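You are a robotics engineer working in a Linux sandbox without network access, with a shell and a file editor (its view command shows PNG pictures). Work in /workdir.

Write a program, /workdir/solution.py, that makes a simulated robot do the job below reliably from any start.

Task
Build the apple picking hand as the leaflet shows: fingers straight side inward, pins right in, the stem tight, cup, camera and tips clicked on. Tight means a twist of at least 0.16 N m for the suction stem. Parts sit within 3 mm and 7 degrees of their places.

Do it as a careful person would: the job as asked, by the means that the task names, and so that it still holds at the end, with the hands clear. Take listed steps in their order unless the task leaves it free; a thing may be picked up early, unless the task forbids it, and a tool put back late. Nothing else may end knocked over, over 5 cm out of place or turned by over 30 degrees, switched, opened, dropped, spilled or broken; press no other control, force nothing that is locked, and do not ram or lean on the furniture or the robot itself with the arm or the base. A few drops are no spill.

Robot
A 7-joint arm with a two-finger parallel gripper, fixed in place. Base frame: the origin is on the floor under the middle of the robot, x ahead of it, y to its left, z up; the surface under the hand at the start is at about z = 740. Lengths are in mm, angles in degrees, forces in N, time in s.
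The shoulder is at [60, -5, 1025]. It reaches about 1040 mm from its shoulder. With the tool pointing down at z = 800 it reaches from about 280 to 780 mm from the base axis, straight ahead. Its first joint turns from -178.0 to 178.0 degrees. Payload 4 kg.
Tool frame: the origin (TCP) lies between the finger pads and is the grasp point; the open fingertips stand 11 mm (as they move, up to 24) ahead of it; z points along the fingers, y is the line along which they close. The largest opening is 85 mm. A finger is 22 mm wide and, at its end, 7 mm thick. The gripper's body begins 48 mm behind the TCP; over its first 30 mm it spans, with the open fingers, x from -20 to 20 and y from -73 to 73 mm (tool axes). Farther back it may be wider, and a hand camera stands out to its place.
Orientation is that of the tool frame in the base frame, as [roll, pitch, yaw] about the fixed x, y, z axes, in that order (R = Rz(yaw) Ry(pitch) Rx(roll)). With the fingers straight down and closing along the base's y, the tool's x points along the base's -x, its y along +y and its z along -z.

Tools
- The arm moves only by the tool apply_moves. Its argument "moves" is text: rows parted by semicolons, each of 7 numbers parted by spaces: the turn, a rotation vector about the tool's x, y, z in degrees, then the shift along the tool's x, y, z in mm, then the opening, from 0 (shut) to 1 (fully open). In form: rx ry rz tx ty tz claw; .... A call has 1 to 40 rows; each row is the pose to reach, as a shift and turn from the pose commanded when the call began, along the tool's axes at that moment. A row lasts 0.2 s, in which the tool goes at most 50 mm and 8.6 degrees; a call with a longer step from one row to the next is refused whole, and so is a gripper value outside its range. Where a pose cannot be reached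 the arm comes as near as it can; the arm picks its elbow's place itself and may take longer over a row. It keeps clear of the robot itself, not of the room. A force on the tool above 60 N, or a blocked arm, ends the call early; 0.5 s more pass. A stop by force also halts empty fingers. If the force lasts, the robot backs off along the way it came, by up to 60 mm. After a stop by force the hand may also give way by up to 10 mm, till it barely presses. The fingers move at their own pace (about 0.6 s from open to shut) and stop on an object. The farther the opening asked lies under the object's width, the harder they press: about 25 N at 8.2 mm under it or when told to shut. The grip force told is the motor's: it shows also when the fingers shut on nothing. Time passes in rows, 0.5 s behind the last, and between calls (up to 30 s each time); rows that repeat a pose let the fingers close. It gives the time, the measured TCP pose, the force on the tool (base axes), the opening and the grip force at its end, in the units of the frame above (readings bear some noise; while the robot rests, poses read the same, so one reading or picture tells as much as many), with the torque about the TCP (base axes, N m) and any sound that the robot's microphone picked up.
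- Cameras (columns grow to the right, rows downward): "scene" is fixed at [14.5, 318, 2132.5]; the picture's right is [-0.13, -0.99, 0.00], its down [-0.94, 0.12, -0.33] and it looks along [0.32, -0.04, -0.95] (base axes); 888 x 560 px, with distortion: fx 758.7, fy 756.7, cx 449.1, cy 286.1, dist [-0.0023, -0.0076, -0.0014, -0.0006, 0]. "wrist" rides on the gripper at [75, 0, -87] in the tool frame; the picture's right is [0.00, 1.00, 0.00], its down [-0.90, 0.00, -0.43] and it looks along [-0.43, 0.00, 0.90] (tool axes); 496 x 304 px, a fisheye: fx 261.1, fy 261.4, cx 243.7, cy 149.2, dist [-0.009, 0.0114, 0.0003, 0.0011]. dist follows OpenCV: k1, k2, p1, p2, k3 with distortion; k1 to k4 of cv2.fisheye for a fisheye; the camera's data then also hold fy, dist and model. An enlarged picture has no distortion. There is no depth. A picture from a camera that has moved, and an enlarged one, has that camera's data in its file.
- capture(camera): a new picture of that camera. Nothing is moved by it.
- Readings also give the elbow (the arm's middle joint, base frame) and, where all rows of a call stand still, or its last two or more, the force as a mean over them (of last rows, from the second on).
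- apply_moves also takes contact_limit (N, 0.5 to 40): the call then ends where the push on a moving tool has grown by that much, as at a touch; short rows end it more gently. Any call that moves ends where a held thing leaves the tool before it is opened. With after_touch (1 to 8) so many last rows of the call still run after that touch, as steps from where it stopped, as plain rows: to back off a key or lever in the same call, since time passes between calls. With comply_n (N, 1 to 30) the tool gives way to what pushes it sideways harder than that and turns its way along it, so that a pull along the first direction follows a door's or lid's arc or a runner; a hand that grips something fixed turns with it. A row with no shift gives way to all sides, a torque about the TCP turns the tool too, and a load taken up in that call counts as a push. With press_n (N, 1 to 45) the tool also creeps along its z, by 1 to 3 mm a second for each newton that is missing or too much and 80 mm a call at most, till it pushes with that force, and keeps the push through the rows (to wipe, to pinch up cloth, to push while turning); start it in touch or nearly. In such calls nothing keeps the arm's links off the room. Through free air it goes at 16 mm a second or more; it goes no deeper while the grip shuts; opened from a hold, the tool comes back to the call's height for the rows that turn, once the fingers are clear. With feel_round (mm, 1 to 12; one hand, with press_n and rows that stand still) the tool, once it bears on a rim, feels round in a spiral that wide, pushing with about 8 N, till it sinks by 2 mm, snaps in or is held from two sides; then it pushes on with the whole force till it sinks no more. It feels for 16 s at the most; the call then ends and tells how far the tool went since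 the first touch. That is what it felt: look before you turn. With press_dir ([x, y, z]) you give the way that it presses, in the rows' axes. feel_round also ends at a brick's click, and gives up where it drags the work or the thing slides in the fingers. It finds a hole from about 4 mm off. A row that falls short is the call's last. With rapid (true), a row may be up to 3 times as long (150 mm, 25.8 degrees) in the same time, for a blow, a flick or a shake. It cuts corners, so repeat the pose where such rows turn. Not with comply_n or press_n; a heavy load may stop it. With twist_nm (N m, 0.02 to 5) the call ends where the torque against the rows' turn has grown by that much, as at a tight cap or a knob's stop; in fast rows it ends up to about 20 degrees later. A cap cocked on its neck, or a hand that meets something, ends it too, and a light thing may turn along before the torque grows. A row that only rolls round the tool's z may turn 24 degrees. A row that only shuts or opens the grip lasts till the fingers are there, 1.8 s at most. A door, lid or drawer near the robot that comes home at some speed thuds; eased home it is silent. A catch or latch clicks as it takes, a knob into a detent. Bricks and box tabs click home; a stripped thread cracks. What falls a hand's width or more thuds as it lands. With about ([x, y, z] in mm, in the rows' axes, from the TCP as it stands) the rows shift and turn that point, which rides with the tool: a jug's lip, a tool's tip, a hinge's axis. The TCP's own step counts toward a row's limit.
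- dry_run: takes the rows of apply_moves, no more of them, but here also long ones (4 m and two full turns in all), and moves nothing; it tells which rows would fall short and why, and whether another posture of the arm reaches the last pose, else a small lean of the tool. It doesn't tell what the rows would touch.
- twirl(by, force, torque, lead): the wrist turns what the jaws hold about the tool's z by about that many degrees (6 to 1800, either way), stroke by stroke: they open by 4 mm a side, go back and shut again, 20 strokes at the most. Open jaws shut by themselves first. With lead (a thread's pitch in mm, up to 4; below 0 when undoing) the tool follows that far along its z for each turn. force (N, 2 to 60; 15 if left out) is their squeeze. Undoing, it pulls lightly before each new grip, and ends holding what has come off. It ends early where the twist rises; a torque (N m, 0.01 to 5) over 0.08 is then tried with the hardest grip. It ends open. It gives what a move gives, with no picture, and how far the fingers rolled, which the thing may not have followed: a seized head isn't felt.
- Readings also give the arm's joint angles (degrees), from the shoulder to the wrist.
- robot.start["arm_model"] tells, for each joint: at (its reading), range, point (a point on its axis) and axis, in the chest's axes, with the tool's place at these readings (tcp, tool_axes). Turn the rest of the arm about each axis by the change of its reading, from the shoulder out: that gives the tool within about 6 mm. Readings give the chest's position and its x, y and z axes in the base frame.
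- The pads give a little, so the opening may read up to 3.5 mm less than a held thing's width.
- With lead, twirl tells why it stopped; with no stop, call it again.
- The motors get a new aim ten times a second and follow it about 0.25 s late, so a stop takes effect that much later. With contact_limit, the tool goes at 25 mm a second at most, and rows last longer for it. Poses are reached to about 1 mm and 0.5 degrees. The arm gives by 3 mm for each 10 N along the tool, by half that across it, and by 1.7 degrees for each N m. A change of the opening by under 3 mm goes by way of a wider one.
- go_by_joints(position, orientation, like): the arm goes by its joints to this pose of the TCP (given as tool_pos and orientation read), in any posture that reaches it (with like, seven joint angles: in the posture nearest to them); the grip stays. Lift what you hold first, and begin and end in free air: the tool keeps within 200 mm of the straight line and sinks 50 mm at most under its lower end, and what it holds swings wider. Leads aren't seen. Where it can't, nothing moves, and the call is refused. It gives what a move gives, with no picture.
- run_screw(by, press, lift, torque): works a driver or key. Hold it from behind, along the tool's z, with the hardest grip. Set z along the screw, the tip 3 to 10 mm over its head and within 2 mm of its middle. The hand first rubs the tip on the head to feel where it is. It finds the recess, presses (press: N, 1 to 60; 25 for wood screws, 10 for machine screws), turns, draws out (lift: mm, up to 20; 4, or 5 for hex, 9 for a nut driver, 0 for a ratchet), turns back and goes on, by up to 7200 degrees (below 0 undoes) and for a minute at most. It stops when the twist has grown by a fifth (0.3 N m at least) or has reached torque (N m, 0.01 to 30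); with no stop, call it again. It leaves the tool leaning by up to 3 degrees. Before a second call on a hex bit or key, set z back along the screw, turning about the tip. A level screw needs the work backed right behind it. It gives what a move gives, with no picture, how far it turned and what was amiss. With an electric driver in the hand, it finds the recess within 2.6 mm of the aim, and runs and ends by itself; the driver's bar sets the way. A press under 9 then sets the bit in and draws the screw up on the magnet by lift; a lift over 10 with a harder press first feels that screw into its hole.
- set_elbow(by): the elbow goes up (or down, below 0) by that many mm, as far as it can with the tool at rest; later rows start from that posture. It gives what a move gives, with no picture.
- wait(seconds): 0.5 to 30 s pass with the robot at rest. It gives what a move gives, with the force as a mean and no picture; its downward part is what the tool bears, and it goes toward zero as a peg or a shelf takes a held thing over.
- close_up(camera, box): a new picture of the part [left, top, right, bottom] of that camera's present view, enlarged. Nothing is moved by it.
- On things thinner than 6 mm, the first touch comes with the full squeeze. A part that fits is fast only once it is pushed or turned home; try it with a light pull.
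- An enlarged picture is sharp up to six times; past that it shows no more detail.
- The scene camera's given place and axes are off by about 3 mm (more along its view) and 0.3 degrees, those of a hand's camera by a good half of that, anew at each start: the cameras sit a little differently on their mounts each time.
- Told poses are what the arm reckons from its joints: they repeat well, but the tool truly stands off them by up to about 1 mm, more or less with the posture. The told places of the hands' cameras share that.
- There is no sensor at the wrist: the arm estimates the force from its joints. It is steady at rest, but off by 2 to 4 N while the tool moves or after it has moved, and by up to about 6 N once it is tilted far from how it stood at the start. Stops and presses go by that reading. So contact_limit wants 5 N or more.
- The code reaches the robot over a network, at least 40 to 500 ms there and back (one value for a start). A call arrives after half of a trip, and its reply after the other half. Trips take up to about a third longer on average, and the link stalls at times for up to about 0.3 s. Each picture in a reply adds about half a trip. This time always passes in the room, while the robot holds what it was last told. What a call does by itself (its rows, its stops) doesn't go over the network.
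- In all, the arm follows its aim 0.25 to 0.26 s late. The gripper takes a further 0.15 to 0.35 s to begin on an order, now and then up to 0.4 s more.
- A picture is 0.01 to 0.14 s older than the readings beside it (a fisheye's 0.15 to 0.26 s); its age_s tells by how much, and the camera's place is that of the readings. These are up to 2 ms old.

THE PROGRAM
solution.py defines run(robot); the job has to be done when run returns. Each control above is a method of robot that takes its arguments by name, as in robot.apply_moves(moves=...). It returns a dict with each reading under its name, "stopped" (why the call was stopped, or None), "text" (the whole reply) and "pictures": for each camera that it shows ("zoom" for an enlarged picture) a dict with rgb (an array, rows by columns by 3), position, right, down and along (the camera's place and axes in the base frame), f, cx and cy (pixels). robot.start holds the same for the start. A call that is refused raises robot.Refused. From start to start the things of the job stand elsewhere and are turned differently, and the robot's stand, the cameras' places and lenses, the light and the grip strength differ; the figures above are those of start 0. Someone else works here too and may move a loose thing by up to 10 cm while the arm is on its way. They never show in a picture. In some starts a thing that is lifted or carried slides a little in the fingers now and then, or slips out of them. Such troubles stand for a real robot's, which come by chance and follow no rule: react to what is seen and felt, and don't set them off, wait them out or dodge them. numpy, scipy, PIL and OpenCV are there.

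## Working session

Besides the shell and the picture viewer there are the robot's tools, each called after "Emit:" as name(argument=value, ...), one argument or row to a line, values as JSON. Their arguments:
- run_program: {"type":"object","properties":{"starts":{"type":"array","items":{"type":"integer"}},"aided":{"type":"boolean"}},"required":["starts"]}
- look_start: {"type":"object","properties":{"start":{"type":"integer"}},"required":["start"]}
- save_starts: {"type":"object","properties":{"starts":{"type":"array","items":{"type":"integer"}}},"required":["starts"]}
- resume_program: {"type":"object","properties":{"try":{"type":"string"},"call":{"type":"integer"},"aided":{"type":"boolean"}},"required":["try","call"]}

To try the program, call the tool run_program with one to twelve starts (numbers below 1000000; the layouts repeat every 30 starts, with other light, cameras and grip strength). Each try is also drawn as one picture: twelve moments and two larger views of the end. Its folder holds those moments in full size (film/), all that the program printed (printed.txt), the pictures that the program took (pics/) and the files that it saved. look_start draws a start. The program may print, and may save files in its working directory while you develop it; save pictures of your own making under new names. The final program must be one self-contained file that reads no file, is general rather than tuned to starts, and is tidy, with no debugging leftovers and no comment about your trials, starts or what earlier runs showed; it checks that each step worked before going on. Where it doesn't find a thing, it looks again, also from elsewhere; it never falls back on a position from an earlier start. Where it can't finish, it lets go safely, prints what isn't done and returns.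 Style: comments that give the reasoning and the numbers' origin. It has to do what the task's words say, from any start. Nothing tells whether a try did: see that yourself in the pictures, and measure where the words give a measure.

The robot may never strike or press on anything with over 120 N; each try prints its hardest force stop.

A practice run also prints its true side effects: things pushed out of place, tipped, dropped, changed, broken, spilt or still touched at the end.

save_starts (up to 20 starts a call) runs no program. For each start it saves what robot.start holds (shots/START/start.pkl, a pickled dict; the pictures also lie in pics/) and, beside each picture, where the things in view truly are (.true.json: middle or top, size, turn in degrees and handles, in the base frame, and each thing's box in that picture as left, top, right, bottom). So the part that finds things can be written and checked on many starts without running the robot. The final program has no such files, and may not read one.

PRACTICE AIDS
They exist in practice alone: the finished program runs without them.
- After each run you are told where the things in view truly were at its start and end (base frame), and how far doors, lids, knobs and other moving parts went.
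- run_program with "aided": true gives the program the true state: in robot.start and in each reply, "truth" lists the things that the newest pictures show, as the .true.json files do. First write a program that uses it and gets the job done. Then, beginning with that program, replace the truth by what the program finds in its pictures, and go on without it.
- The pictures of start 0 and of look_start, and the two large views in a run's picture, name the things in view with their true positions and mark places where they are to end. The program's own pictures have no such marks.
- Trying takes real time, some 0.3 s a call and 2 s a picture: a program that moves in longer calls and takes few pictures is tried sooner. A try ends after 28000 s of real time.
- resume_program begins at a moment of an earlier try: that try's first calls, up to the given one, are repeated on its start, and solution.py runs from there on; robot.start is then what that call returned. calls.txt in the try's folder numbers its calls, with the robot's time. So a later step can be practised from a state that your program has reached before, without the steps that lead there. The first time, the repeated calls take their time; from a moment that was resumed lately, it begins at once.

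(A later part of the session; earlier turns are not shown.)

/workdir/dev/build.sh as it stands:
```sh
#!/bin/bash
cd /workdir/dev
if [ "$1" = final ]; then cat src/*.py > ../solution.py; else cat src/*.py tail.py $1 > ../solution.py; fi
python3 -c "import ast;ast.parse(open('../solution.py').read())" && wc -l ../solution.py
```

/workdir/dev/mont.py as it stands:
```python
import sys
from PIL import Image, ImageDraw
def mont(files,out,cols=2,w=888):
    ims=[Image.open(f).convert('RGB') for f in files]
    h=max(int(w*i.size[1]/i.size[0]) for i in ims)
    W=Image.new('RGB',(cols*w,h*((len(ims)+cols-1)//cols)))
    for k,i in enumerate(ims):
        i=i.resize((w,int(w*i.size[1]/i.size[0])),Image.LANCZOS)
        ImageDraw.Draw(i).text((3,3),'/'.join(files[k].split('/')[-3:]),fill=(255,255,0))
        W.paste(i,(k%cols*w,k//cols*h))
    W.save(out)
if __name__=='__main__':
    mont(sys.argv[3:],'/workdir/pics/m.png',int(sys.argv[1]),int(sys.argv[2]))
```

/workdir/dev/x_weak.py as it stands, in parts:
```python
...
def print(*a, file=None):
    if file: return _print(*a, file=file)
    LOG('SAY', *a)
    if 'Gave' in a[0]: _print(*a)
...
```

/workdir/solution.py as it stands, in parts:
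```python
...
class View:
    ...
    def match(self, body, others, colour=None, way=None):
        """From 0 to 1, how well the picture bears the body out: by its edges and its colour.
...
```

```bash
cd /workdir/runs; python ../dev/mont.py 3 420 039_start203/pics/{043,053}_zoom.png 039_start201/pics/{215,241,271,334}_zoom.png
```

```text
(no output)
```

View /workdir/pics/m.png

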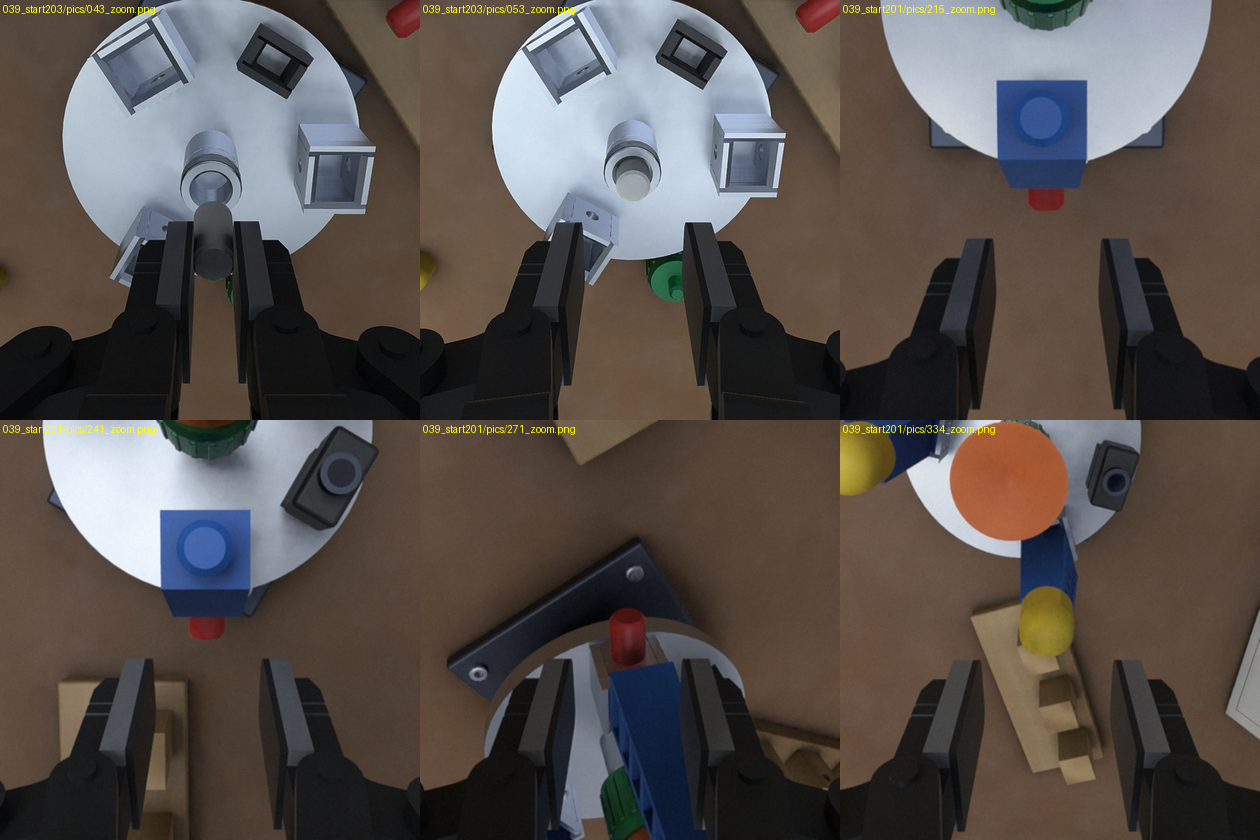

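Emit:
run_program(
  starts=[212,213,214,215,216,217,218,219,220,221,222,223],
)

```text
start 212: the program ran to its end; ended at 1076 s after 440 calls; force stops 0; side effects: none; picture: runs/040_start212/film.png
truly, at the start (base frame, mm): picker finger middle [602.0, 525.0, 805.0], turned -91.0 degrees; locking pin middle [635.0, 120.0, 774.0], turned -94.0 degrees; picker finger middle [601.0, 475.0, 805.0], turned -91.0 degrees; locking pin middle [631.0, 71.0, 774.0], turned -94.0 degrees; picker finger middle [600.0, 425.0, 805.0], turned -91.0 degrees; locking pin middle [627.0, 21.0, 774.0], turned -94.0 degrees; air filter middle [662.0, 267.0, 753.0], turned 174.0 degrees; finger tip middle [482.0, 255.0, 752.0], turned 5.0 degrees; finger tip middle [424.0, 339.0, 752.0], turned 79.0 degrees; finger tip middle [540.0, 563.0, 752.0], turned -104.0 degrees; suction stem middle [525.0, 131.0, 758.0], turned 95.0 degrees; suction cup middle [376.0, -8.0, 759.0], turned 108.0 degrees; camera module middle [462.0, 75.0, 757.0], turned -109.0 degrees
truly, at the end (base frame, mm): picker finger middle [547.0, 210.0, 845.0], turned 180.0 degrees; locking pin middle [626.0, 257.0, 802.0], turned 148.0 degrees; picker finger middle [626.0, 256.0, 845.0], turned 60.0 degrees; locking pin middle [626.0, 164.0, 802.0], turned 30.0 degrees; picker finger middle [626.0, 165.0, 845.0], turned -60.0 degrees; locking pin middle [547.0, 211.0, 802.0], turned -90.0 degrees; finger tip middle [623.0, 250.0, 899.0], turned 4.0 degrees; finger tip middle [554.0, 210.0, 899.0], turned 79.0 degrees; finger tip middle [623.0, 170.0, 899.0], turned -104.0 degrees; suction stem middle [600.0, 210.0, 835.0], turned 101.0 degrees; suction cup middle [600.0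, 210.0, 861.0], turned 109.0 degrees; camera module middle [645.0, 211.0, 811.0], turned -90.0 degrees; pin holder middle [626.0, 72.0, 762.0], turned -94.0 degrees; leaflet middle [828.0, 317.0, 873.0], turned -87.0 degrees; camera holder middle [600.0, -120.0, 752.0], turned -90.0 degrees; finger holder middle [601.0, 482.0, 754.0], turned -91.0 degrees
Trying again, since the arm stopped in row 7: the held thing left the tool.
Trying again, since the finger slipped out of the fingers.
Trying again, since the jaws did not close on the finger.
Trying again, since the jaws did not close on the finger.
Trying again, since the arm stopped in row 8: the held thing left the tool.
Trying again, since the finger slipped out of the fingers.
The hand is built.

start 213: the program ran to its end; ended at 651 s after 300 calls; force stops 0; side effects: none; picture: runs/040_start213/film.png
truly, at the start (base frame, mm): picker finger middle [576.0, 495.0, 805.0], turned -103.0 degrees; locking pin middle [586.0, 116.0, 774.0], turned -82.0 degrees; picker finger middle [564.0, 446.0, 805.0], turned -103.0 degrees; locking pin middle [593.0, 67.0, 774.0], turned -82.0 degrees; picker finger middle [553.0, 397.0, 805.0], turned -103.0 degrees; locking pin middle [600.0, 17.0, 774.0], turned -82.0 degrees; air filter middle [517.0, 344.0, 753.0], turned -1.0 degrees; finger tip middle [401.0, 291.0, 752.0], turned 78.0 degrees; finger tip middle [359.0, 350.0, 752.0], turned 110.0 degrees; finger tip middle [406.0, 389.0, 752.0], turned -84.0 degrees; suction stem middle [457.0, 104.0, 758.0], turned -34.0 degrees; suction cup middle [450.0, 30.0, 759.0], turned -99.0 degrees; camera module middle [685.0, -5.0, 757.0], turned -116.0 degrees; pin holder middle [588.0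, 66.0, 762.0], turned -82.0 degrees; camera holder middle [550.0, -120.0, 752.0], turned -90.0 degrees
truly, at the end (base frame, mm): picker finger middle [576.0, 256.0, 845.0], turned 60.0 degrees; locking pin middle [576.0, 164.0, 802.0], turned 30.0 degrees; picker finger middle [497.0, 210.0, 845.0], turned -180.0 degrees; locking pin middle [497.0, 211.0, 802.0], turned -90.0 degrees; picker finger middle [576.0, 165.0, 845.0], turned -60.0 degrees; locking pin middle [576.0, 257.0, 802.0], turned 151.0 degrees; finger tip middle [573.0, 250.0, 899.0], turned 78.0 degrees; finger tip middle [573.0, 170.0, 899.0], turned 111.0 degrees; finger tip middle [504.0, 210.0, 899.0], turned -84.0 degrees; suction stem middle [550.0, 210.0, 835.0], turned -28.0 degrees; suction cup middle [550.0, 210.0, 861.0], turned -99.0 degrees; camera module middle [595.0, 211.0, 811.0], turned -90.0 degrees; pin holder middle [588.0, 66.0, 762.0], turned -82.0 degrees; finger holder middle [566.0, 452.0, 754.0], turned -103.0 degrees; leaflet middle [817.0, 319.0, 873.0], turned -95.0 degrees; camera holder middle [550.0, -120.0, 752.0], turned -90.0 degrees
The hand is built.

start 214: the program ran to its end; ended at 747 s after 330 calls; force stops 0; side effects: none; picture: runs/040_start214/film.png
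truly, at the start (base frame, mm): picker finger middle [699.0, 395.0, 805.0], turned -86.0 degrees; locking pin middle [724.0, 68.0, 774.0], turned -117.0 degrees; picker finger middle [702.0, 345.0, 805.0], turned -86.0 degrees; locking pin middle [702.0, 23.0, 774.0], turned -117.0 degrees; picker finger middle [706.0, 296.0, 805.0], turned -86.0 degrees; locking pin middle [679.0, -21.0, 774.0], turned -117.0 degrees; air filter middle [578.0, 137.0, 753.0], turned -164.0 degrees; finger tip middle [613.0, 290.0, 752.0], turned -177.0 degrees; finger tip middle [586.0, 338.0, 752.0], turned -164.0 degrees; finger tip middle [550.0, 517.0, 752.0], turned 90.0 degrees; suction stem middle [506.0, 185.0, 758.0], turned 79.0 degrees; suction cup middle [464.0, 6.0, 759.0], turned 85.0 degrees; camera module middle [754.0, -137.0, 757.0], turned -14.0 degrees; pin holder middle [697.0, 25.0, 762.0], turned -117.0 degrees; camera holder middle [650.0, -120.0, 752.0], turned -90.0 degrees
truly, at the end (base frame, mm): picker finger middle [597.0, 210.0, 845.0], turned -180.0 degrees; locking pin middle [676.0, 257.0, 802.0], turned 151.0 degrees; picker finger middle [676.0, 165.0, 845.0], turned -60.0 degrees; picker finger middle [677.0, 256.0, 845.0], turned 60.0 degrees; locking pin middle [597.0, 211.0, 802.0], turned -90.0 degrees; finger tip middle [604.0, 210.0, 899.0], turned -177.0 degrees; finger tip middle [673.0, 170.0, 899.0], turned -164.0 degrees; finger tip middle [673.0, 250.0, 899.0], turned 60.0 degrees; suction stem middle [650.0, 210.0, 835.0], turned 86.0 degrees; suction cup middle [650.0, 210.0, 861.0], turned 85.0 degrees; camera module middle [695.0, 211.0, 811.0], turned 90.0 degrees; finger holder middle [702.0, 352.0, 754.0], turned -86.0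 degrees; leaflet middle [881.0, 171.0, 873.0], turned -92.0 degrees; pin holder middle [697.0, 26.0, 762.0], turned -117.0 degrees
The hand is built.

start 215: the program ran to its end; ended at 808 s after 348 calls; force stops 0; side effects: none; picture: runs/040_start215/film.png
truly, at the start (base frame, mm): picker finger middle [620.0, 375.0, 805.0], turned -75.0 degrees; locking pin middle [599.0, -28.0, 774.0], turned -67.0 degrees; picker finger middle [633.0, 327.0, 805.0], turned -75.0 degrees; locking pin middle [619.0, -73.0, 774.0], turned -67.0 degrees; picker finger middle [646.0, 278.0, 805.0], turned -75.0 degrees; locking pin middle [639.0, -119.0, 774.0], turned -67.0 degrees; air filter middle [469.0, 12.0, 753.0], turned 55.0 degrees; finger tip middle [519.0, 8.0, 752.0], turned 39.0 degrees; finger tip middle [546.0, 196.0, 752.0], turned -19.0 degrees; finger tip middle [513.0, 322.0, 752.0], turned 172.0 degrees; suction stem middle [358.0, 59.0, 758.0], turned 23.0 degrees; suction cup middle [443.0, -91.0, 759.0], turned -119.0 degrees; camera module middle [441.0, 84.0, 757.0], turned 105.0 degrees; pin holder middle [615.0, -75.0, 762.0], turned -67.0 degrees; finger holder middle [631.0, 333.0, 754.0], turned -75.0 degrees; leaflet middle [819.0, 110.0, 873.0], turned -89.0 degrees
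truly, at the end (base frame, mm): picker finger middle [576.0, 156.0, 845.0], turned 60.0 degrees; locking pin middle [497.0, 110.0, 802.0], turned -90.0 degrees; picker finger middle [497.0, 111.0, 845.0], turned 180.0 degrees; locking pin middle [576.0, 64.0, 802.0], turned 28.0 degrees; picker finger middle [577.0, 64.0, 845.0], turned -60.0 degrees; locking pin middle [576.0, 157.0, 802.0], turned 151.0 degrees; finger tip middle [504.0, 111.0, 899.0], turned 40.0 degrees; finger tip middle [573.0, 150.0, 899.0], turned -19.0 degrees; finger tip middle [573.0, 70.0, 899.0], turned 173.0 degrees; suction stem middle [550.0, 110.0, 835.0], turned 23.0 degrees; suction cup middle [550.0, 110.0, 861.0], turned -100.0 degrees; camera module middle [595.0, 111.0, 812.0], turned 90.0 degrees; pin holder middle [614.0, -75.0, 762.0], turned -66.0 degrees; leaflet middle [819.0, 110.0, 873.0], turned -89.0 degrees; finger holder middle [631.0, 333.0, 754.0], turned -75.0 degrees; camera holder middle [550.0, -220.0, 752.0], turned -90.0 degrees
Trying again, since the suction cup is no longer where it was.
The hand is built.

start 216: the program ran to its end; ended at 840 s after 353 calls; force stops 0; side effects: none; picture: runs/040_start216/film.png
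truly, at the start (base frame, mm): picker finger middle [647.0, 421.0, 805.0], turned -109.0 degrees; locking pin middle [564.0, 69.0, 774.0], turned -54.0 degrees; picker finger middle [630.0, 374.0, 805.0], turned -109.0 degrees; locking pin middle [594.0, 29.0, 774.0], turned -54.0 degrees; picker finger middle [614.0, 326.0, 805.0], turned -109.0 degrees; locking pin middle [623.0, -11.0, 774.0], turned -54.0 degrees; air filter middle [416.0, 193.0, 753.0], turned 91.0 degrees; finger tip middle [401.0, 307.0, 752.0], turned -35.0 degrees; finger tip middle [521.0, 355.0, 752.0], turned 19.0 degrees; finger tip middle [515.0, 417.0, 752.0], turned 26.0 degrees; suction stem middle [407.0, 76.0, 758.0], turned 88.0 degrees; suction cup middle [346.0, -78.0, 759.0], turned 46.0 degrees; camera module middle [615.0, -160.0, 757.0], turned -133.0 degrees; pin holder middle [590.0, 26.0, 762.0], turned -54.0 degrees; camera holder middle [550.0, -170.0, 752.0], turned -90.0 degrees; leaflet middle [831.0, 211.0, 873.0], turned -99.0 degrees
truly, at the end (base frame, mm): picker finger middle [576.0, 114.0, 845.0], turned -60.0 degrees; locking pin middle [497.0, 160.0, 802.0], turned -90.0 degrees; picker finger middle [497.0, 160.0, 845.0], turned 180.0 degrees; picker finger middle [576.0, 205.0, 845.0], turned 60.0 degrees; locking pin middle [577.0, 206.0, 802.0], turned 150.0 degrees; finger tip middle [573.0, 120.0, 899.0], turned -34.0 degrees; finger tip middle [573.0, 200.0, 899.0], turned 19.0 degrees; finger tip middle [504.0, 160.0, 899.0], turned 26.0 degrees; suction stem middle [550.0, 160.0, 835.0], turned 88.0 degrees; suction cup middle [550.0, 160.0, 861.0], turned 46.0 degrees; camera module middle [595.0, 161.0, 811.0], turned -90.0 degrees;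 pin holder middle [589.0, 26.0, 762.0], turned -54.0 degrees; finger holder middle [633.0, 380.0, 754.0], turned -109.0 degrees; leaflet middle [831.0, 211.0, 873.0], turned -99.0 degrees; camera holder middle [550.0, -170.0, 752.0], turned -90.0 degrees
Trying again, since the arm stopped in row 1: the held thing left the tool.
Trying again, since the finger slipped out of the fingers.
The hand is built.

start 217: the program ran to its end; ended at 713 s after 314 calls; force stops 0; side effects: none; picture: runs/040_start217/film.png
truly, at the start (base frame, mm): picker finger middle [716.0, 243.0, 805.0], turned -65.0 degrees; locking pin middle [695.0, -101.0, 774.0], turned -84.0 degrees; picker finger middle [738.0, 198.0, 805.0], turned -65.0 degrees; locking pin middle [701.0, -151.0, 774.0], turned -84.0 degrees; picker finger middle [759.0, 153.0, 805.0], turned -65.0 degrees; locking pin middle [706.0, -201.0, 774.0], turned -84.0 degrees; air filter middle [661.0, -18.0, 753.0], turned -83.0 degrees; finger tip middle [570.0, 223.0, 752.0], turned 123.0 degrees; finger tip middle [508.0, 119.0, 752.0], turned -90.0 degrees; finger tip middle [573.0, 150.0, 752.0], turned -47.0 degrees; suction stem middle [738.0, 28.0, 758.0], turned -90.0 degrees; suction cup middle [615.0, -120.0, 759.0], turned -80.0 degrees; camera module middle [549.0, -34.0, 757.0], turned 43.0 degrees
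truly, at the end (base frame, mm): picker finger middle [676.0, 15.0, 845.0], turned -60.0 degrees; locking pin middle [597.0, 60.0, 802.0], turned -90.0 degrees; picker finger middle [597.0, 61.0, 845.0], turned -180.0 degrees; locking pin middle [676.0, 14.0, 802.0], turned 30.0 degrees; picker finger middle [676.0, 105.0, 845.0], turned 60.0 degrees; locking pin middle [677.0, 107.0, 802.0], turned 150.0 degrees; finger tip middle [604.0, 61.0, 899.0], turned 124.0 degrees; finger tip middle [673.0, 100.0, 899.0], turned -89.0 degrees; finger tip middle [673.0, 21.0, 899.0], turned -46.0 degrees; suction stem middle [650.0, 60.0, 835.0], turned -83.0 degrees; suction cup middle [650.0, 60.0, 861.0], turned -80.0 degrees; camera module middle [695.0, 61.0, 811.0], turned 90.0 degrees; finger holder middle [735.0, 204.0, 754.0], turned -65.0 degrees; pin holder middle [696.0, -151.0, 762.0], turned -84.0 degrees; leaflet middle [924.0, 55.0, 873.0], turned -93.0 degrees; camera holder middle [650.0, -270.0, 752.0], turned -90.0 degrees
The hand is built.

start 218: the program ran to its end; ended at 988 s after 415 calls; force stops 0; side effects: none; picture: runs/040_start218/film.png
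truly, at the start (base frame, mm): picker finger middle [831.0, -82.0, 805.0], turned -111.0 degrees; locking pin middle [571.0, -478.0, 774.0], turned -138.0 degrees; picker finger middle [812.0, -128.0, 805.0], turned -111.0 degrees; locking pin middle [534.0, -512.0, 774.0], turned -138.0 degrees; picker finger middle [794.0, -175.0, 805.0], turned -111.0 degrees; locking pin middle [497.0, -545.0, 774.0], turned -138.0 degrees; air filter middle [568.0, -229.0, 753.0], turned 177.0 degrees; finger tip middle [566.0, -171.0, 752.0], turned 106.0 degrees; finger tip middle [624.0, -62.0, 752.0], turned -45.0 degrees; finger tip middle [731.0, -201.0, 752.0], turned 171.0 degrees; suction stem middle [585.0, -382.0, 758.0], turned 81.0 degrees; suction cup middle [294.0, -339.0, 759.0], turned 64.0 degrees; camera module middle [478.0, -306.0, 757.0], turned 103.0 degrees
truly, at the end (base frame, mm): picker finger middle [630.0, -327.0, 845.0], turned -105.0 degrees; locking pin middle [605.0, -239.0, 802.0], turned -135.0 degrees; picker finger middle [694.0, -262.0, 845.0], turned 16.0 degrees; locking pin middle [630.0, -327.0, 802.0], turned -16.0 degrees; picker finger middle [606.0, -239.0, 845.0], turned 135.0 degrees; locking pin middle [695.0, -262.0, 802.0], turned 107.0 degrees; finger tip middle [611.0, -243.0, 899.0], turned 105.0 degrees; finger tip middle [632.0, -321.0, 899.0], turned -45.0 degrees; finger tip middle [688.0, -264.0, 899.0], turned 156.0 degrees; suction stem middle [643.0, -276.0, 835.0], turned 83.0 degrees; suction cup middle [643.0, -276.0, 861.0], turned 158.0 degrees; camera module middle [675.0, -307.0, 811.0], turned 45.0 degrees; leaflet middle [885.0, -394.0, 873.0], turned -116.0 degrees; finger holder middle [815.0,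 -122.0, 754.0], turned -111.0 degrees; pin holder middle [530.0, -508.0, 762.0], turned -137.0 degrees
Trying again, since the arm stopped in row 7: the held thing left the tool.
Trying again, since the suction cup slipped out of the fingers.
The hand is built.

start 219: the program ran to its end; ended at 820 s after 330 calls; force stops 0; side effects: none; picture: runs/040_start219/film.png
truly, at the start (base frame, mm): picker finger middle [706.0, 474.0, 805.0], turned -97.0 degrees; locking pin middle [695.0, 101.0, 774.0], turned -93.0 degrees; picker finger middle [700.0, 424.0, 805.0], turned -97.0 degrees; locking pin middle [692.0, 51.0, 774.0], turned -93.0 degrees; picker finger middle [694.0, 375.0, 805.0], turned -97.0 degrees; locking pin middle [689.0, 1.0, 774.0], turned -93.0 degrees; air filter middle [514.0, 315.0, 753.0], turned 143.0 degrees; finger tip middle [618.0, 104.0, 752.0], turned -12.0 degrees; finger tip middle [665.0, 291.0, 752.0], turned 175.0 degrees; finger tip middle [626.0, 335.0, 752.0], turned -76.0 degrees; suction stem middle [532.0, 138.0, 758.0], turned 160.0 degrees; suction cup middle [561.0, 43.0, 759.0], turned -79.0 degrees; camera module middle [774.0, 55.0, 757.0], turned -144.0 degrees; pin holder middle [687.0, 51.0, 762.0], turned -93.0 degrees; camera holder middle [650.0, -120.0, 752.0], turned -90.0 degrees
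truly, at the end (base frame, mm): picker finger middle [598.0, 211.0, 845.0], turned -180.0 degrees; locking pin middle [677.0, 257.0, 802.0], turned 150.0 degrees; picker finger middle [676.0, 165.0, 845.0], turned -60.0 degrees; locking pin middle [676.0, 164.0, 802.0], turned 30.0 degrees; picker finger middle [676.0, 255.0, 845.0], turned 60.0 degrees; locking pin middle [597.0, 210.0, 802.0], turned -90.0 degrees; finger tip middle [604.0, 211.0, 899.0], turned -12.0 degrees; finger tip middle [673.0, 250.0, 899.0], turned -171.0 degrees; finger tip middle [673.0, 170.0, 899.0], turned -76.0 degrees; suction stem middle [650.0, 210.0, 835.0], turned 161.0 degrees; suction cup middle [650.0, 210.0, 861.0], turned -79.0 degrees; camera module middle [695.0, 211.0, 811.0], turned -91.0 degrees; leaflet middle [887.0, 305.0, 873.0], turned -83.0 degrees; finger holder middle [701.0, 431.0, 754.0], turned -97.0 degrees; pin holder middle [687.0, 51.0, 762.0], turned -93.0 degrees
The hand is built.

start 220: the program ran to its end; ended at 643 s after 309 calls; force stops 0; side effects: none; picture: runs/040_start220/film.png
truly, at the start (base frame, mm): picker finger middle [706.0, 194.0, 805.0], turned -95.0 degrees; locking pin middle [712.0, -196.0, 774.0], turned -83.0 degrees; picker finger middle [702.0, 144.0, 805.0], turned -95.0 degrees; locking pin middle [719.0, -245.0, 774.0], turned -83.0 degrees; picker finger middle [698.0, 94.0, 805.0], turned -95.0 degrees; locking pin middle [725.0, -295.0, 774.0], turned -83.0 degrees; air filter middle [655.0, 28.0, 753.0], turned -26.0 degrees; finger tip middle [617.0, 39.0, 752.0], turned 50.0 degrees; finger tip middle [552.0, -17.0, 752.0], turned 110.0 degrees; finger tip middle [596.0,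 114.0, 752.0], turned -80.0 degrees; suction stem middle [512.0, -129.0, 758.0], turned 44.0 degrees; suction cup middle [585.0, -338.0, 759.0], turned -62.0 degrees; camera module middle [491.0, -340.0, 757.0], turned 70.0 degrees; finger holder middle [703.0, 150.0, 754.0], turned -95.0 degrees
truly, at the end (base frame, mm): picker finger middle [627.0, -135.0, 845.0], turned -60.0 degrees; locking pin middle [547.0, -90.0, 802.0], turned -91.0 degrees; picker finger middle [626.0, -44.0, 845.0], turned 60.0 degrees; locking pin middle [626.0, -43.0, 802.0], turned 151.0 degrees; picker finger middle [547.0, -90.0, 845.0], turned -180.0 degrees; finger tip middle [623.0, -130.0, 899.0], turned 34.0 degrees; finger tip middle [554.0, -90.0, 899.0], turned 110.0 degrees; finger tip middle [623.0, -50.0, 899.0], turned -77.0 degrees; suction stem middle [600.0, -90.0, 835.0], turned 50.0 degrees; suction cup middle [600.0, -90.0, 861.0], turned -62.0 degrees; camera module middle [645.0, -90.0, 811.0], turned 90.0 degrees; pin holder middle [713.0, -245.0, 762.0], turned -82.0 degrees; leaflet middle [911.0, -116.0, 873.0], turned -92.0 degrees; finger holder middle [703.0, 150.0, 754.0], turned -95.0 degrees; camera holder middle [600.0, -420.0, 752.0], turned -90.0 degrees
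The hand is built.

start 221: the program ran to its end; ended at 660 s after 304 calls; force stops 0; side effects: none; picture: runs/040_start221/film.png
truly, at the start (base frame, mm): picker finger middle [626.0, 495.0, 805.0], turned -76.0 degrees; locking pin middle [643.0, 61.0, 774.0], turned -92.0 degrees; picker finger middle [638.0, 447.0, 805.0], turned -76.0 degrees; locking pin middle [642.0, 11.0, 774.0], turned -92.0 degrees; picker finger middle [650.0, 398.0, 805.0], turned -76.0 degrees; locking pin middle [640.0, -39.0, 774.0], turned -92.0 degrees; air filter middle [650.0, 123.0, 753.0], turned 68.0 degrees; finger tip middle [556.0, 133.0, 752.0], turned -77.0 degrees; finger tip middle [633.0, 325.0, 752.0], turned -3.0 degrees; finger tip middle [406.0, 342.0, 752.0], turned -124.0 degrees; suction stem middle [464.0, 109.0, 758.0], turned 176.0 degrees; suction cup middle [529.0, -49.0, 759.0], turned -86.0 degrees; camera module middle [486.0, 54.0, 757.0], turned 1.0 degrees
truly, at the end (base frame, mm): picker finger middle [626.0, 256.0, 845.0], turned 60.0 degrees; locking pin middle [627.0, 257.0, 802.0], turned 152.0 degrees; picker finger middle [547.0, 210.0, 845.0], turned -180.0 degrees; locking pin middle [627.0, 164.0, 802.0], turned 30.0 degrees; picker finger middle [626.0, 165.0, 845.0], turned -60.0 degrees; locking pin middle [547.0, 211.0, 802.0], turned -90.0 degrees; finger tip middle [623.0, 170.0, 899.0], turned -78.0 degrees; finger tip middle [554.0, 210.0, 899.0], turned -3.0 degrees; finger tip middle [623.0, 250.0, 899.0], turned -124.0 degrees; suction stem middle [600.0, 210.0, 835.0], turned -178.0 degrees; suction cup middle [600.0, 210.0, 861.0], turned -87.0 degrees; camera module middle [645.0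, 211.0, 811.0], turned 90.0 degrees; leaflet middle [814.0, 182.0, 873.0], turned -85.0 degrees; pin holder middle [638.0, 11.0, 762.0], turned -92.0 degrees; finger holder middle [637.0, 453.0, 754.0], turned -76.0 degrees; camera holder middle [600.0, -120.0, 752.0], turned -90.0 degrees
The hand is built.

start 222: the program ran to its end; ended at 1004 s after 500 calls; force stops 0; side effects: none; picture: runs/040_start222/film.png
truly, at the start (base frame, mm): picker finger middle [715.0, 375.0, 805.0], turned -88.0 degrees; locking pin middle [655.0, -16.0, 774.0], turned -91.0 degrees; picker finger middle [717.0, 325.0, 805.0], turned -88.0 degrees; locking pin middle [654.0, -66.0, 774.0], turned -91.0 degrees; picker finger middle [719.0, 275.0, 805.0], turned -88.0 degrees; locking pin middle [653.0, -116.0, 774.0], turned -91.0 degrees; air filter middle [576.0, 200.0, 753.0], turned 108.0 degrees; finger tip middle [504.0, 135.0, 752.0], turned 164.0 degrees; finger tip middle [617.0, 305.0, 752.0], turned -175.0 degrees; finger tip middle [508.0, 300.0, 752.0], turned -105.0 degrees; suction stem middle [538.0, -8.0, 758.0], turned -28.0 degrees; suction cup middle [399.0, -104.0, 759.0], turned 54.0 degrees; camera module middle [644.0, -212.0, 748.0], turned -62.0 degrees
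truly, at the end (base frame, mm): picker finger middle [597.0, 110.0, 845.0], turned -180.0 degrees; locking pin middle [597.0, 110.0, 802.0], turned -90.0 degrees; picker finger middle [676.0, 64.0, 845.0], turned -60.0 degrees; locking pin middle [676.0, 64.0, 802.0], turned 30.0 degrees; picker finger middle [676.0, 155.0, 845.0], turned 60.0 degrees; locking pin middle [677.0, 157.0, 802.0], turned 152.0 degrees; finger tip middle [673.0, 70.0, 899.0], turned 164.0 degrees; finger tip middle [604.0, 110.0, 899.0], turned -174.0 degrees; finger tip middle [673.0, 150.0, 899.0], turned -105.0 degrees; suction stem middle [650.0, 110.0, 835.0], turned -17.0 degrees; suction cup middle [650.0, 110.0, 861.0], turned 58.0 degrees; camera module middle [695.0, 110.0, 811.0], turned -91.0 degrees; pin holder middle [649.0, -65.0, 762.0], turned -91.0 degrees; leaflet middle [888.0, 179.0, 873.0], turned -91.0 degrees; finger holder middle [717.0, 331.0, 754.0], turned -88.0 degrees; camera holder middle [719.0, -195.0, 752.0], turned -101.0 degrees
Trying again, since the arm stopped in row 13: the held thing left the tool.
Trying again, since the suction cup slipped out of the fingers.
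Trying again, since the jaws did not close on the pin.
Trying again, since the finger tip stands 3.4 mm proud and leans by 0 degrees.
The hand is built.

start 223: the program ran to its end; ended at 781 s after 308 calls; force stops 0; side effects: none; picture: runs/040_start223/film.png
truly, at the start (base frame, mm): picker finger middle [661.0, 373.0, 805.0], turned -60.0 degrees; locking pin middle [698.0, 66.0, 774.0], turned -87.0 degrees; picker finger middle [685.0, 330.0, 805.0], turned -60.0 degrees; locking pin middle [701.0, 16.0, 774.0], turned -87.0 degrees; picker finger middle [710.0, 286.0, 805.0], turned -60.0 degrees; locking pin middle [704.0, -34.0, 774.0], turned -87.0 degrees; air filter middle [638.0, 87.0, 753.0], turned 72.0 degrees; finger tip middle [565.0, 216.0, 752.0], turned 99.0 degrees; finger tip middle [458.0, 179.0, 752.0], turned 77.0 degrees; finger tip middle [457.0, 248.0, 752.0], turned -13.0 degrees; suction stem middle [448.0, 48.0, 758.0], turned 56.0 degrees; suction cup middle [547.0, 27.0, 759.0], turned -96.0 degrees; camera module middle [613.0, -217.0, 757.0], turned 149.0 degrees; camera holder middle [650.0, -170.0, 752.0], turned -90.0 degrees; pin holder middle [696.0, 16.0, 762.0], turned -87.0 degrees
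truly, at the end (base frame, mm): picker finger middle [598.0, 160.0, 845.0], turned -180.0 degrees; locking pin middle [677.0, 114.0, 802.0], turned 28.0 degrees; picker finger middle [676.0, 115.0, 845.0], turned -60.0 degrees; locking pin middle [597.0, 160.0, 802.0], turned -90.0 degrees; picker finger middle [676.0, 206.0, 845.0], turned 60.0 degrees; locking pin middle [676.0, 207.0, 802.0], turned 150.0 degrees; finger tip middle [673.0, 200.0, 899.0], turned 100.0 degrees; finger tip middle [673.0, 121.0, 899.0], turned 77.0 degrees; finger tip middle [604.0, 160.0, 899.0], turned -14.0 degrees; suction stem middle [650.0, 160.0, 835.0], turned 64.0 degrees; suction cup middle [650.0, 160.0, 861.0], turned -96.0 degrees; camera module middle [695.0, 161.0, 812.0], turned -90.0 degrees; leaflet middle [898.0, 253.0, 873.0], turned -86.0 degrees; finger holder middle [682.0, 335.0, 754.0], turned -60.0 degrees; pin holder middle [696.0, 16.0, 762.0], turned -87.0 degrees
The hand is built.
```

```bash
cd /workdir/runs; tail -150 040_start222/calls.txt | awk '{printf "%s:%s:%s ", $1,$2,substr($4,1,1)}'; echo; ls 040_start222/pics | grep -v json | tail -36 | tr '\n' ' '; cat ../dev/tail.py | head -120
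```

```text
351:763.7:c 352:769.9:a 353:770.6:a 354:770.7:c 355:775.4:a 356:776.2:a 357:776.2:c 358:778.6:a 359:780.7:a 360:780.8:c 361:782.8:a 362:785.5:a 363:786.9:a 364:788.6:a 365:792.0:a 366:792.1:c 367:793.1:a 368:794.7:a 369:797.8:a 370:800.0:a 371:800.9:a 372:802.7:a 373:804.5:a 374:806.2:a 375:806.3:c 376:808.5:a 377:810.0:a 378:810.1:c 379:812.6:a 380:816.4:a 381:816.4:c 382:818.2:a 383:821.0:a 384:823.3:a 385:824.5:a 386:827.6:a 387:830.2:a 388:832.3:a 389:832.4:c 390:834.6:a 391:839.3:a 392:842.8:a 393:842.9:c 394:843.9:a 395:845.5:a 396:848.6:a 397:850.8:a 398:851.7:a 399:853.5:a 400:855.2:a 401:858.5:a 402:858.5:c 403:861.5:a 404:862.9:a 405:862.9:c 406:864.9:a 407:867.0:a 408:867.1:c 409:868.5:a 410:871.5:a 411:873.0:a 412:874.8:a 413:878.0:a 414:878.1:c 415:879.2:a 416:880.4:a 417:882.6:a 418:884.7:a 419:885.7:a 420:887.5:a 421:889.2:a 422:889.3:c 423:892.2:a 424:893.6:a 425:893.6:c 426:895.5:a 427:897.6:a 428:897.7:c 429:899.1:a 430:902.1:a 431:903.4:a 432:905.2:a 433:908.2:a 434:908.2:c 435:909.3:a 436:910.5:a 437:912.4:a 438:914.6:a 439:915.5:a 440:917.1:a 441:918.9:a 442:918.9:c 443:921.3:a 444:922.6:a 445:922.7:c 446:924.7:a 447:926.9:a 448:926.9:c 449:928.3:a 450:931.3:a 451:932.6:a 452:934.4:a 453:937.6:a 454:937.7:c 455:938.8:a 456:940.0:a 457:942.0:a 458:944.2:a 459:945.1:a 460:946.9:a 461:948.6:a 462:948.7:c 463:950.4:a 464:951.8:a 465:954.7:a 466:958.1:a 467:959.6:a 468:961.0:a 469:962.3:a 470:962.4:c 471:964.1:a 472:965.1:a 473:967.8:a 474:971.2:a 475:972.7:a 476:973.9:a 477:975.4:a 478:975.5:c 479:977.4:a 480:978.8:a 481:978.8:c 482:980.7:a 483:982.0:a 484:982.1:c 485:983.5:a 486:986.3:a 487:987.6:a 488:989.6:a 489:990.6:a 490:990.6:c 491:991.7:a 492:992.9:a 493:994.7:a 494:996.9:a 495:997.8:a 496:999.6:a 497:1001.3:a 498:1001.4:c 499:1003.1:a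 500:1004.5:a 
361_zoom.png 365_zoom.png 372_zoom.png 374_zoom.png 382_zoom.png 384_zoom.png 387_zoom.png 389_zoom.png 392_zoom.png 395_zoom.png 398_zoom.png 405_zoom.png 414_zoom.png 417_zoom.png 420_zoom.png 428_zoom.png 433_zoom.png 442_zoom.png 445_zoom.png 448_zoom.png 454_zoom.png 463_zoom.png 466_zoom.png 469_zoom.png 475_zoom.png 483_zoom.png 486_zoom.png 490_zoom.png 496_zoom.png 504_zoom.png 512_zoom.png 520_zoom.png 524_zoom.png 527_zoom.png 533_zoom.png 541_zoom.png 

# ---- dev harness ----
import pickle as _pk, time as _time, traceback as _tb
np.set_printoptions(suppress=True, linewidth=200, precision=2)
def _pv(T): return np.r_[T[:3,3], turn_of(T)].round(2)
_B = []; _MAX = 1500
def LOG(*a):
    with open('log.txt', 'a') as f: print(*a, file=f)
def _bare(r):
    d = dict(r); d['pictures'] = {c: {a: b for a, b in p.items() if a != 'rgb'} for c, p in (r.get('pictures') or {}).items()}
    return d
_K = {k.name: k for k in (*PARTS, PALM, LEAFLET, HOLDER, FINGER_RACK, PIN_RACK)}
def _snap(b):
    w = b.world
    def ix(t): return next((n for n, o in enumerate(w.things) if o is t), None)
    def sx(k, seat): return next((n for n, o in enumerate(k.seats) if o is seat), None)
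    return dict(things=[(t.kind.name, t.pose, t.height, ix(t.host), sx(t.kind, t.seat), t.score, t.scale) for t in w.things], flags=[(t.tumbled, 0, t.checked) for t in w.things], ups=[t.up for t in w.things],
                w={a: getattr(w, a) for a in ('table', 'vacated', 'anchor')}, err=b.scene_error,
                arm={a: getattr(b.arm, a) for a in ('mount', 'aim', 'opening', 'tare', 'pose', 'width', 'joints', 'elbow', 'force')},
                kind=b.kind and b.kind.name, grasp=b.grasp and tuple(b.grasp), goal=b.goal and b.kind and sx(b.kind, b.goal.seat))
def _restore(b, d):
    w = b.world; w.__dict__.update(d['w']); b.arm.__dict__.update(d['arm']); b.scene_error = d['err']
    w.things = [Thing(_K[t[0]], t[1], t[2]) for t in d['things']]
    for t, (_, _, _, host, seat, t.score, t.scale) in zip(w.things, d['things']):
        t.host = None if host is None else w.things[host]; t.seat = None if seat is None else t.kind.seats[seat]
    for n, t in enumerate(w.things): t.tumbled, t.fast, t.checked = d['flags'][n] if 'flags' in d else (False, t.seat is not None, t.seat is not None)
    for t, up in zip(w.things, d.get('ups', ())): t.up = up
    b.kind = d['kind'] and _K[d['kind']]; b.grasp = d['grasp'] and Grasp(*d['grasp'])
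    if b.grasp and d['goal'] is not None: b.goal = b.planner.seat_berth(b.kind, b.kind.seats[d['goal']])
class _Rec:
    def __init__(s, robot):
        s._r = robot; s.start = robot.start; s.Refused = robot.Refused; s.n = 0; s.t = 0
        s.f = None if type(robot).__name__ == 'Replay' else open('rec.pkl', 'wb')
        s.dump(('start', {}, _bare(robot.start)))
    def dump(s, x):
        if s.f: _pk.dump(x, s.f); s.f.flush()
    def __getattr__(s, name):
        def call(**k):
            s.n += 1
            if s.n > _MAX: raise SystemError('too many calls')
            try: r = getattr(s._r, name)(**k)
            except s.Refused as e:
                s.dump((name, k, str(e))); LOG(s.n, 'REFUSED', name, e); raise
            s.dump((name, {a: b for a, b in k.items() if a != 'moves'}, _bare(r), _snap(_B[0]) if name == 'close_up' else None))
            if 'time_s' not in r:
                LOG(' ', s.n, name, k); return r
            s.t = r['time_s']
            kk = {a: (b.count(';') + 1 if a == 'moves' else b) for a, b in k.items() if a not in ('press_dir', 'position', 'orientation', 'like')}
            LOG(' ', s.n, name[:5], kk, 't', r['time_s'], r['tool_pos'], 'F', r['ft_force'], 'w', '%s/%.0f' % (r['grip_width'], r['finger_force']), 'q', np.round(r['joint angles']).astype(int), r.get('heard') or '', r.get('fingers rolled') or '', r['stopped'] or '')
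            return r
        return call
def _draw(view, bodies, name):
    im = view.rgb.copy(); sc = view.screens
    for b in bodies:
        view.screens = [s for s in sc if s is not b]
        e = view.edges(b, [o for o in bodies if o is not b], 2000); p = np.round(e.pixels).astype(int)
        im[p[:, 1], p[:, 0]] = (0, 255, 0) if getattr(b, 'score', 1) >= SURE else (255, 0, 255)
    view.screens = sc
    cv2.imwrite('v%03d_%s.jpg' % (_B[0].arm.robot.n, name), im[..., ::-1], [cv2.IMWRITE_JPEG_QUALITY, 92])
_LOGF = 'log.txt'
def _wrap(cls, name, after):
    f = getattr(cls, name)
    def g(self, *a, **k):
        pre = getattr(self, 'grasp', None)
        r = f(self, *a, **k)
        try: after(self, r, pre, *a)
        except Exception: LOG('HARNESS', _tb.format_exc())
        return r
    setattr(cls, name, g)
_wrap(Builder, '__init__', lambda s, r, p, *a: _B.insert(0, s))
def _upd(s, r, p, view):
    LOG('UPDATE', ' '.join('%s:%.2f%s' % (t.kind.name[-4:], t.score, '' if t.upright or t.host else 'L') for t in s.things if t.view is view), '| n', len(s.things)); _draw(view, s.things, 'look')
_wrap(World, 'update', _upd)
_wrap(World, 'sight_palm', lambda s, r, p, v: LOG('PALM', r, _pv(s.palm.pose), 'seen %.2f match %.2f' % (v.edges(s.palm, s.besides(s.palm)).share_seen, v.match(s.palm, s.besides(s.palm)))))
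_ref = World.refine
def _refine(s, view, thing, others, reach=10, **k):
    r = _ref(s, view, thing, others, reach, **k)
    if reach > 30: LOG('DRAW', _pv(inverse(thing.pose) @ r.pose)[[0, 1, 5]], '%.2f' % r.score)
    return r
World.refine = _refine
_wrap(Arm, 'calibrate_camera', lambda s, r, p: LOG('CALIB', r, _pv(s.mount)))
_wrap(Arm, 'hand_view', lambda s, r, p, *a: setattr(s, 'last_view', r))
def _tl(T): return 'tilt %d roll %d' % (angle_between(T[:3, 2], -Z), roll_of(T))
_wrap(Planner, 'plan', lambda s, r, p, part: r and LOG('PLAN', part.kind.name, _pv(r.part.pose), _tl(r.visit.tool), 'cost %.1f %.1f' % (r.grasp.cost, r.visit.cost), 'open', r.visit.opening, 'hold', _pv(r.grasp.hold), 'to', r.goal.host and r.goal.host.kind.name))
_wrap(Planner, 'slide', lambda s, r, p, rack, goal: r and LOG('SLIDE', _pv(inverse(rack.pose) @ goal)[[0, 1, 5]], 'post', (inverse(rack.pose) @ r.part.pose)[1, 3].round(), _tl(r.visit.tool), 'cost %.1f %.1f' % (r.grasp.cost, r.visit.cost), r.visit.opening))
_wrap(Planner, 'rake', lambda s, r, p, part: LOG('RAKE', part.kind.name, part.middle.round(), _tl(r[0]), r[1].round()))
def _held(s, r, p, view):
    pads = shift(Z * (fingertip(p.width) - 8))
    LOG('HELD', s.kind.name, 'moved', _pv(inverse(pads) @ s.grasp.hold @ inverse(p.hold) @ pads), 'foot', (s.grasp.hold - p.hold)[:3, 3], 'match %.2f' % view.match(r, []))
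_wrap(Builder, 'sight_held', _held)
def _put(s, r, p, kind, grasp, goal):
    LOG('PUT', kind.name, _tl(r.tool), 'at', _pv(r.tool)[:3], 'open', r.opening, r.berth.host and r.berth.host.kind.name)
    v = s.arm.last_view
    if len(v.screens) > 1 and not hasattr(v, 'drawn'): v.drawn = 1; _draw(v, s.world.things + v.screens[1:], 'held')
_wrap(Planner, 'put', _put)
_wrap(Builder, 'insert', lambda s, r, p, v: LOG('INSERT', s.kind.name, bool(r), s.arm.sounds))
_insp = Builder.inspect
def _inspect(s, part, *a, **k):
    r = None
    try: r = _insp(s, part, *a, **k); return r
    finally:
        v = s.arm.last_view
        LOG('INSPECT', part.kind.name, r and np.round(r, 2), 'match %.2f' % v.match(part, s.world.besides(part))); _draw(v, s.world.besides(part) + [part], 'insp')
Builder.inspect = _inspect
def _tum(s, r, p, views, kind, spot):
    LOG('TUMBLED', kind.name, np.round(spot), r and ('%.2f' % r.score, np.round(r.middle, 1), 'axis', r.pose[:3, 2], 'low %.1f' % (r.heights.min() - s.table), r.seat is not None))
    for n, v in enumerate(views): _draw(v, s.things, 'tum%d' % n)
_wrap(World, 'find_tumbled', _tum)
_print = print
def print(*a, file=None):
    if file: return _print(*a, file=file)
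    _print('[%d]' % _B[0].arm.robot.n, *a); LOG('SAY', *a)
_run = run
def run(robot):
    t = _time.time(); r = _Rec(robot)
    try: _run(r)
    except Exception: LOG(_tb.format_exc()); raise
    print('calls', r.n, 'sim', r.t, 'real', round(_time.time() - t))
```

```bash
cd /workdir/runs; python ../dev/mont.py 3 420 040_start222/pics/{496,504,512,520,533,541}_zoom.png
```

```text
(no output)
```

View /workdir/pics/m.png

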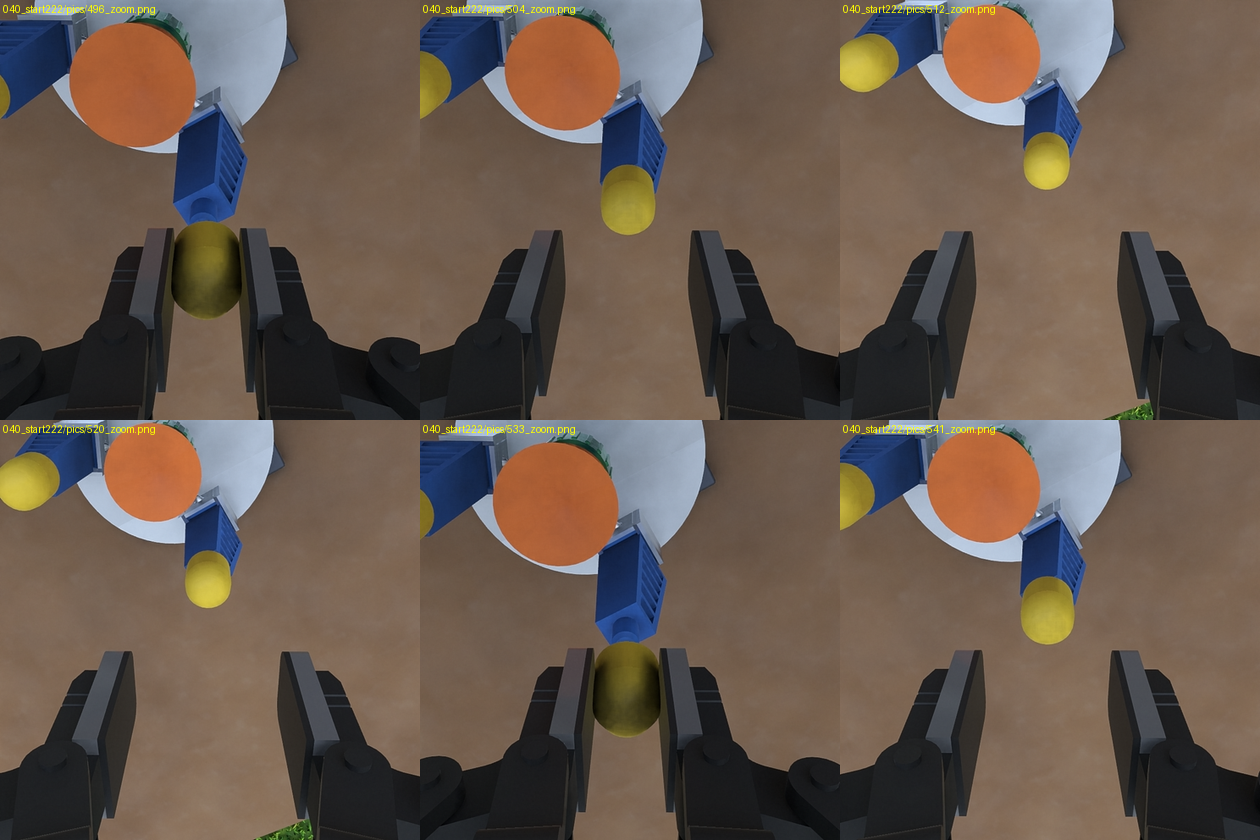

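```bash
cd /workdir/dev; cp ../solution.py final_040.py; ./build.sh; cd ../runs; python - <<'E'
import glob,re,numpy as np
d={}
for f in sorted(glob.glob('03[0-4]_*/log.txt')):
    last=None
    for l in open(f):
        if l.startswith('INSERT'): last=l
        m=re.match(r'INSPECT (.*?) \[\s*(\S+)\s+(\S+?)\s*\]',l)
        if m and last and 'snap' in last and m[1] in last:
            d.setdefault(m[1],[]).append(float(m[2])); last=None
for k,v in d.items(): print(k,len(v),np.round(np.percentile(v,[0,5,50,95,99,100]),2))
E
```

```text
2433 ../solution.py
suction cup 44 [-0.22 -0.18  0.3   0.74  0.84  0.86]
camera 44 [-0.39 -0.15  0.12  0.52  0.72  0.81]
finger tip 131 [-1.33 -0.26  0.37  1.12  1.31  1.89]
```

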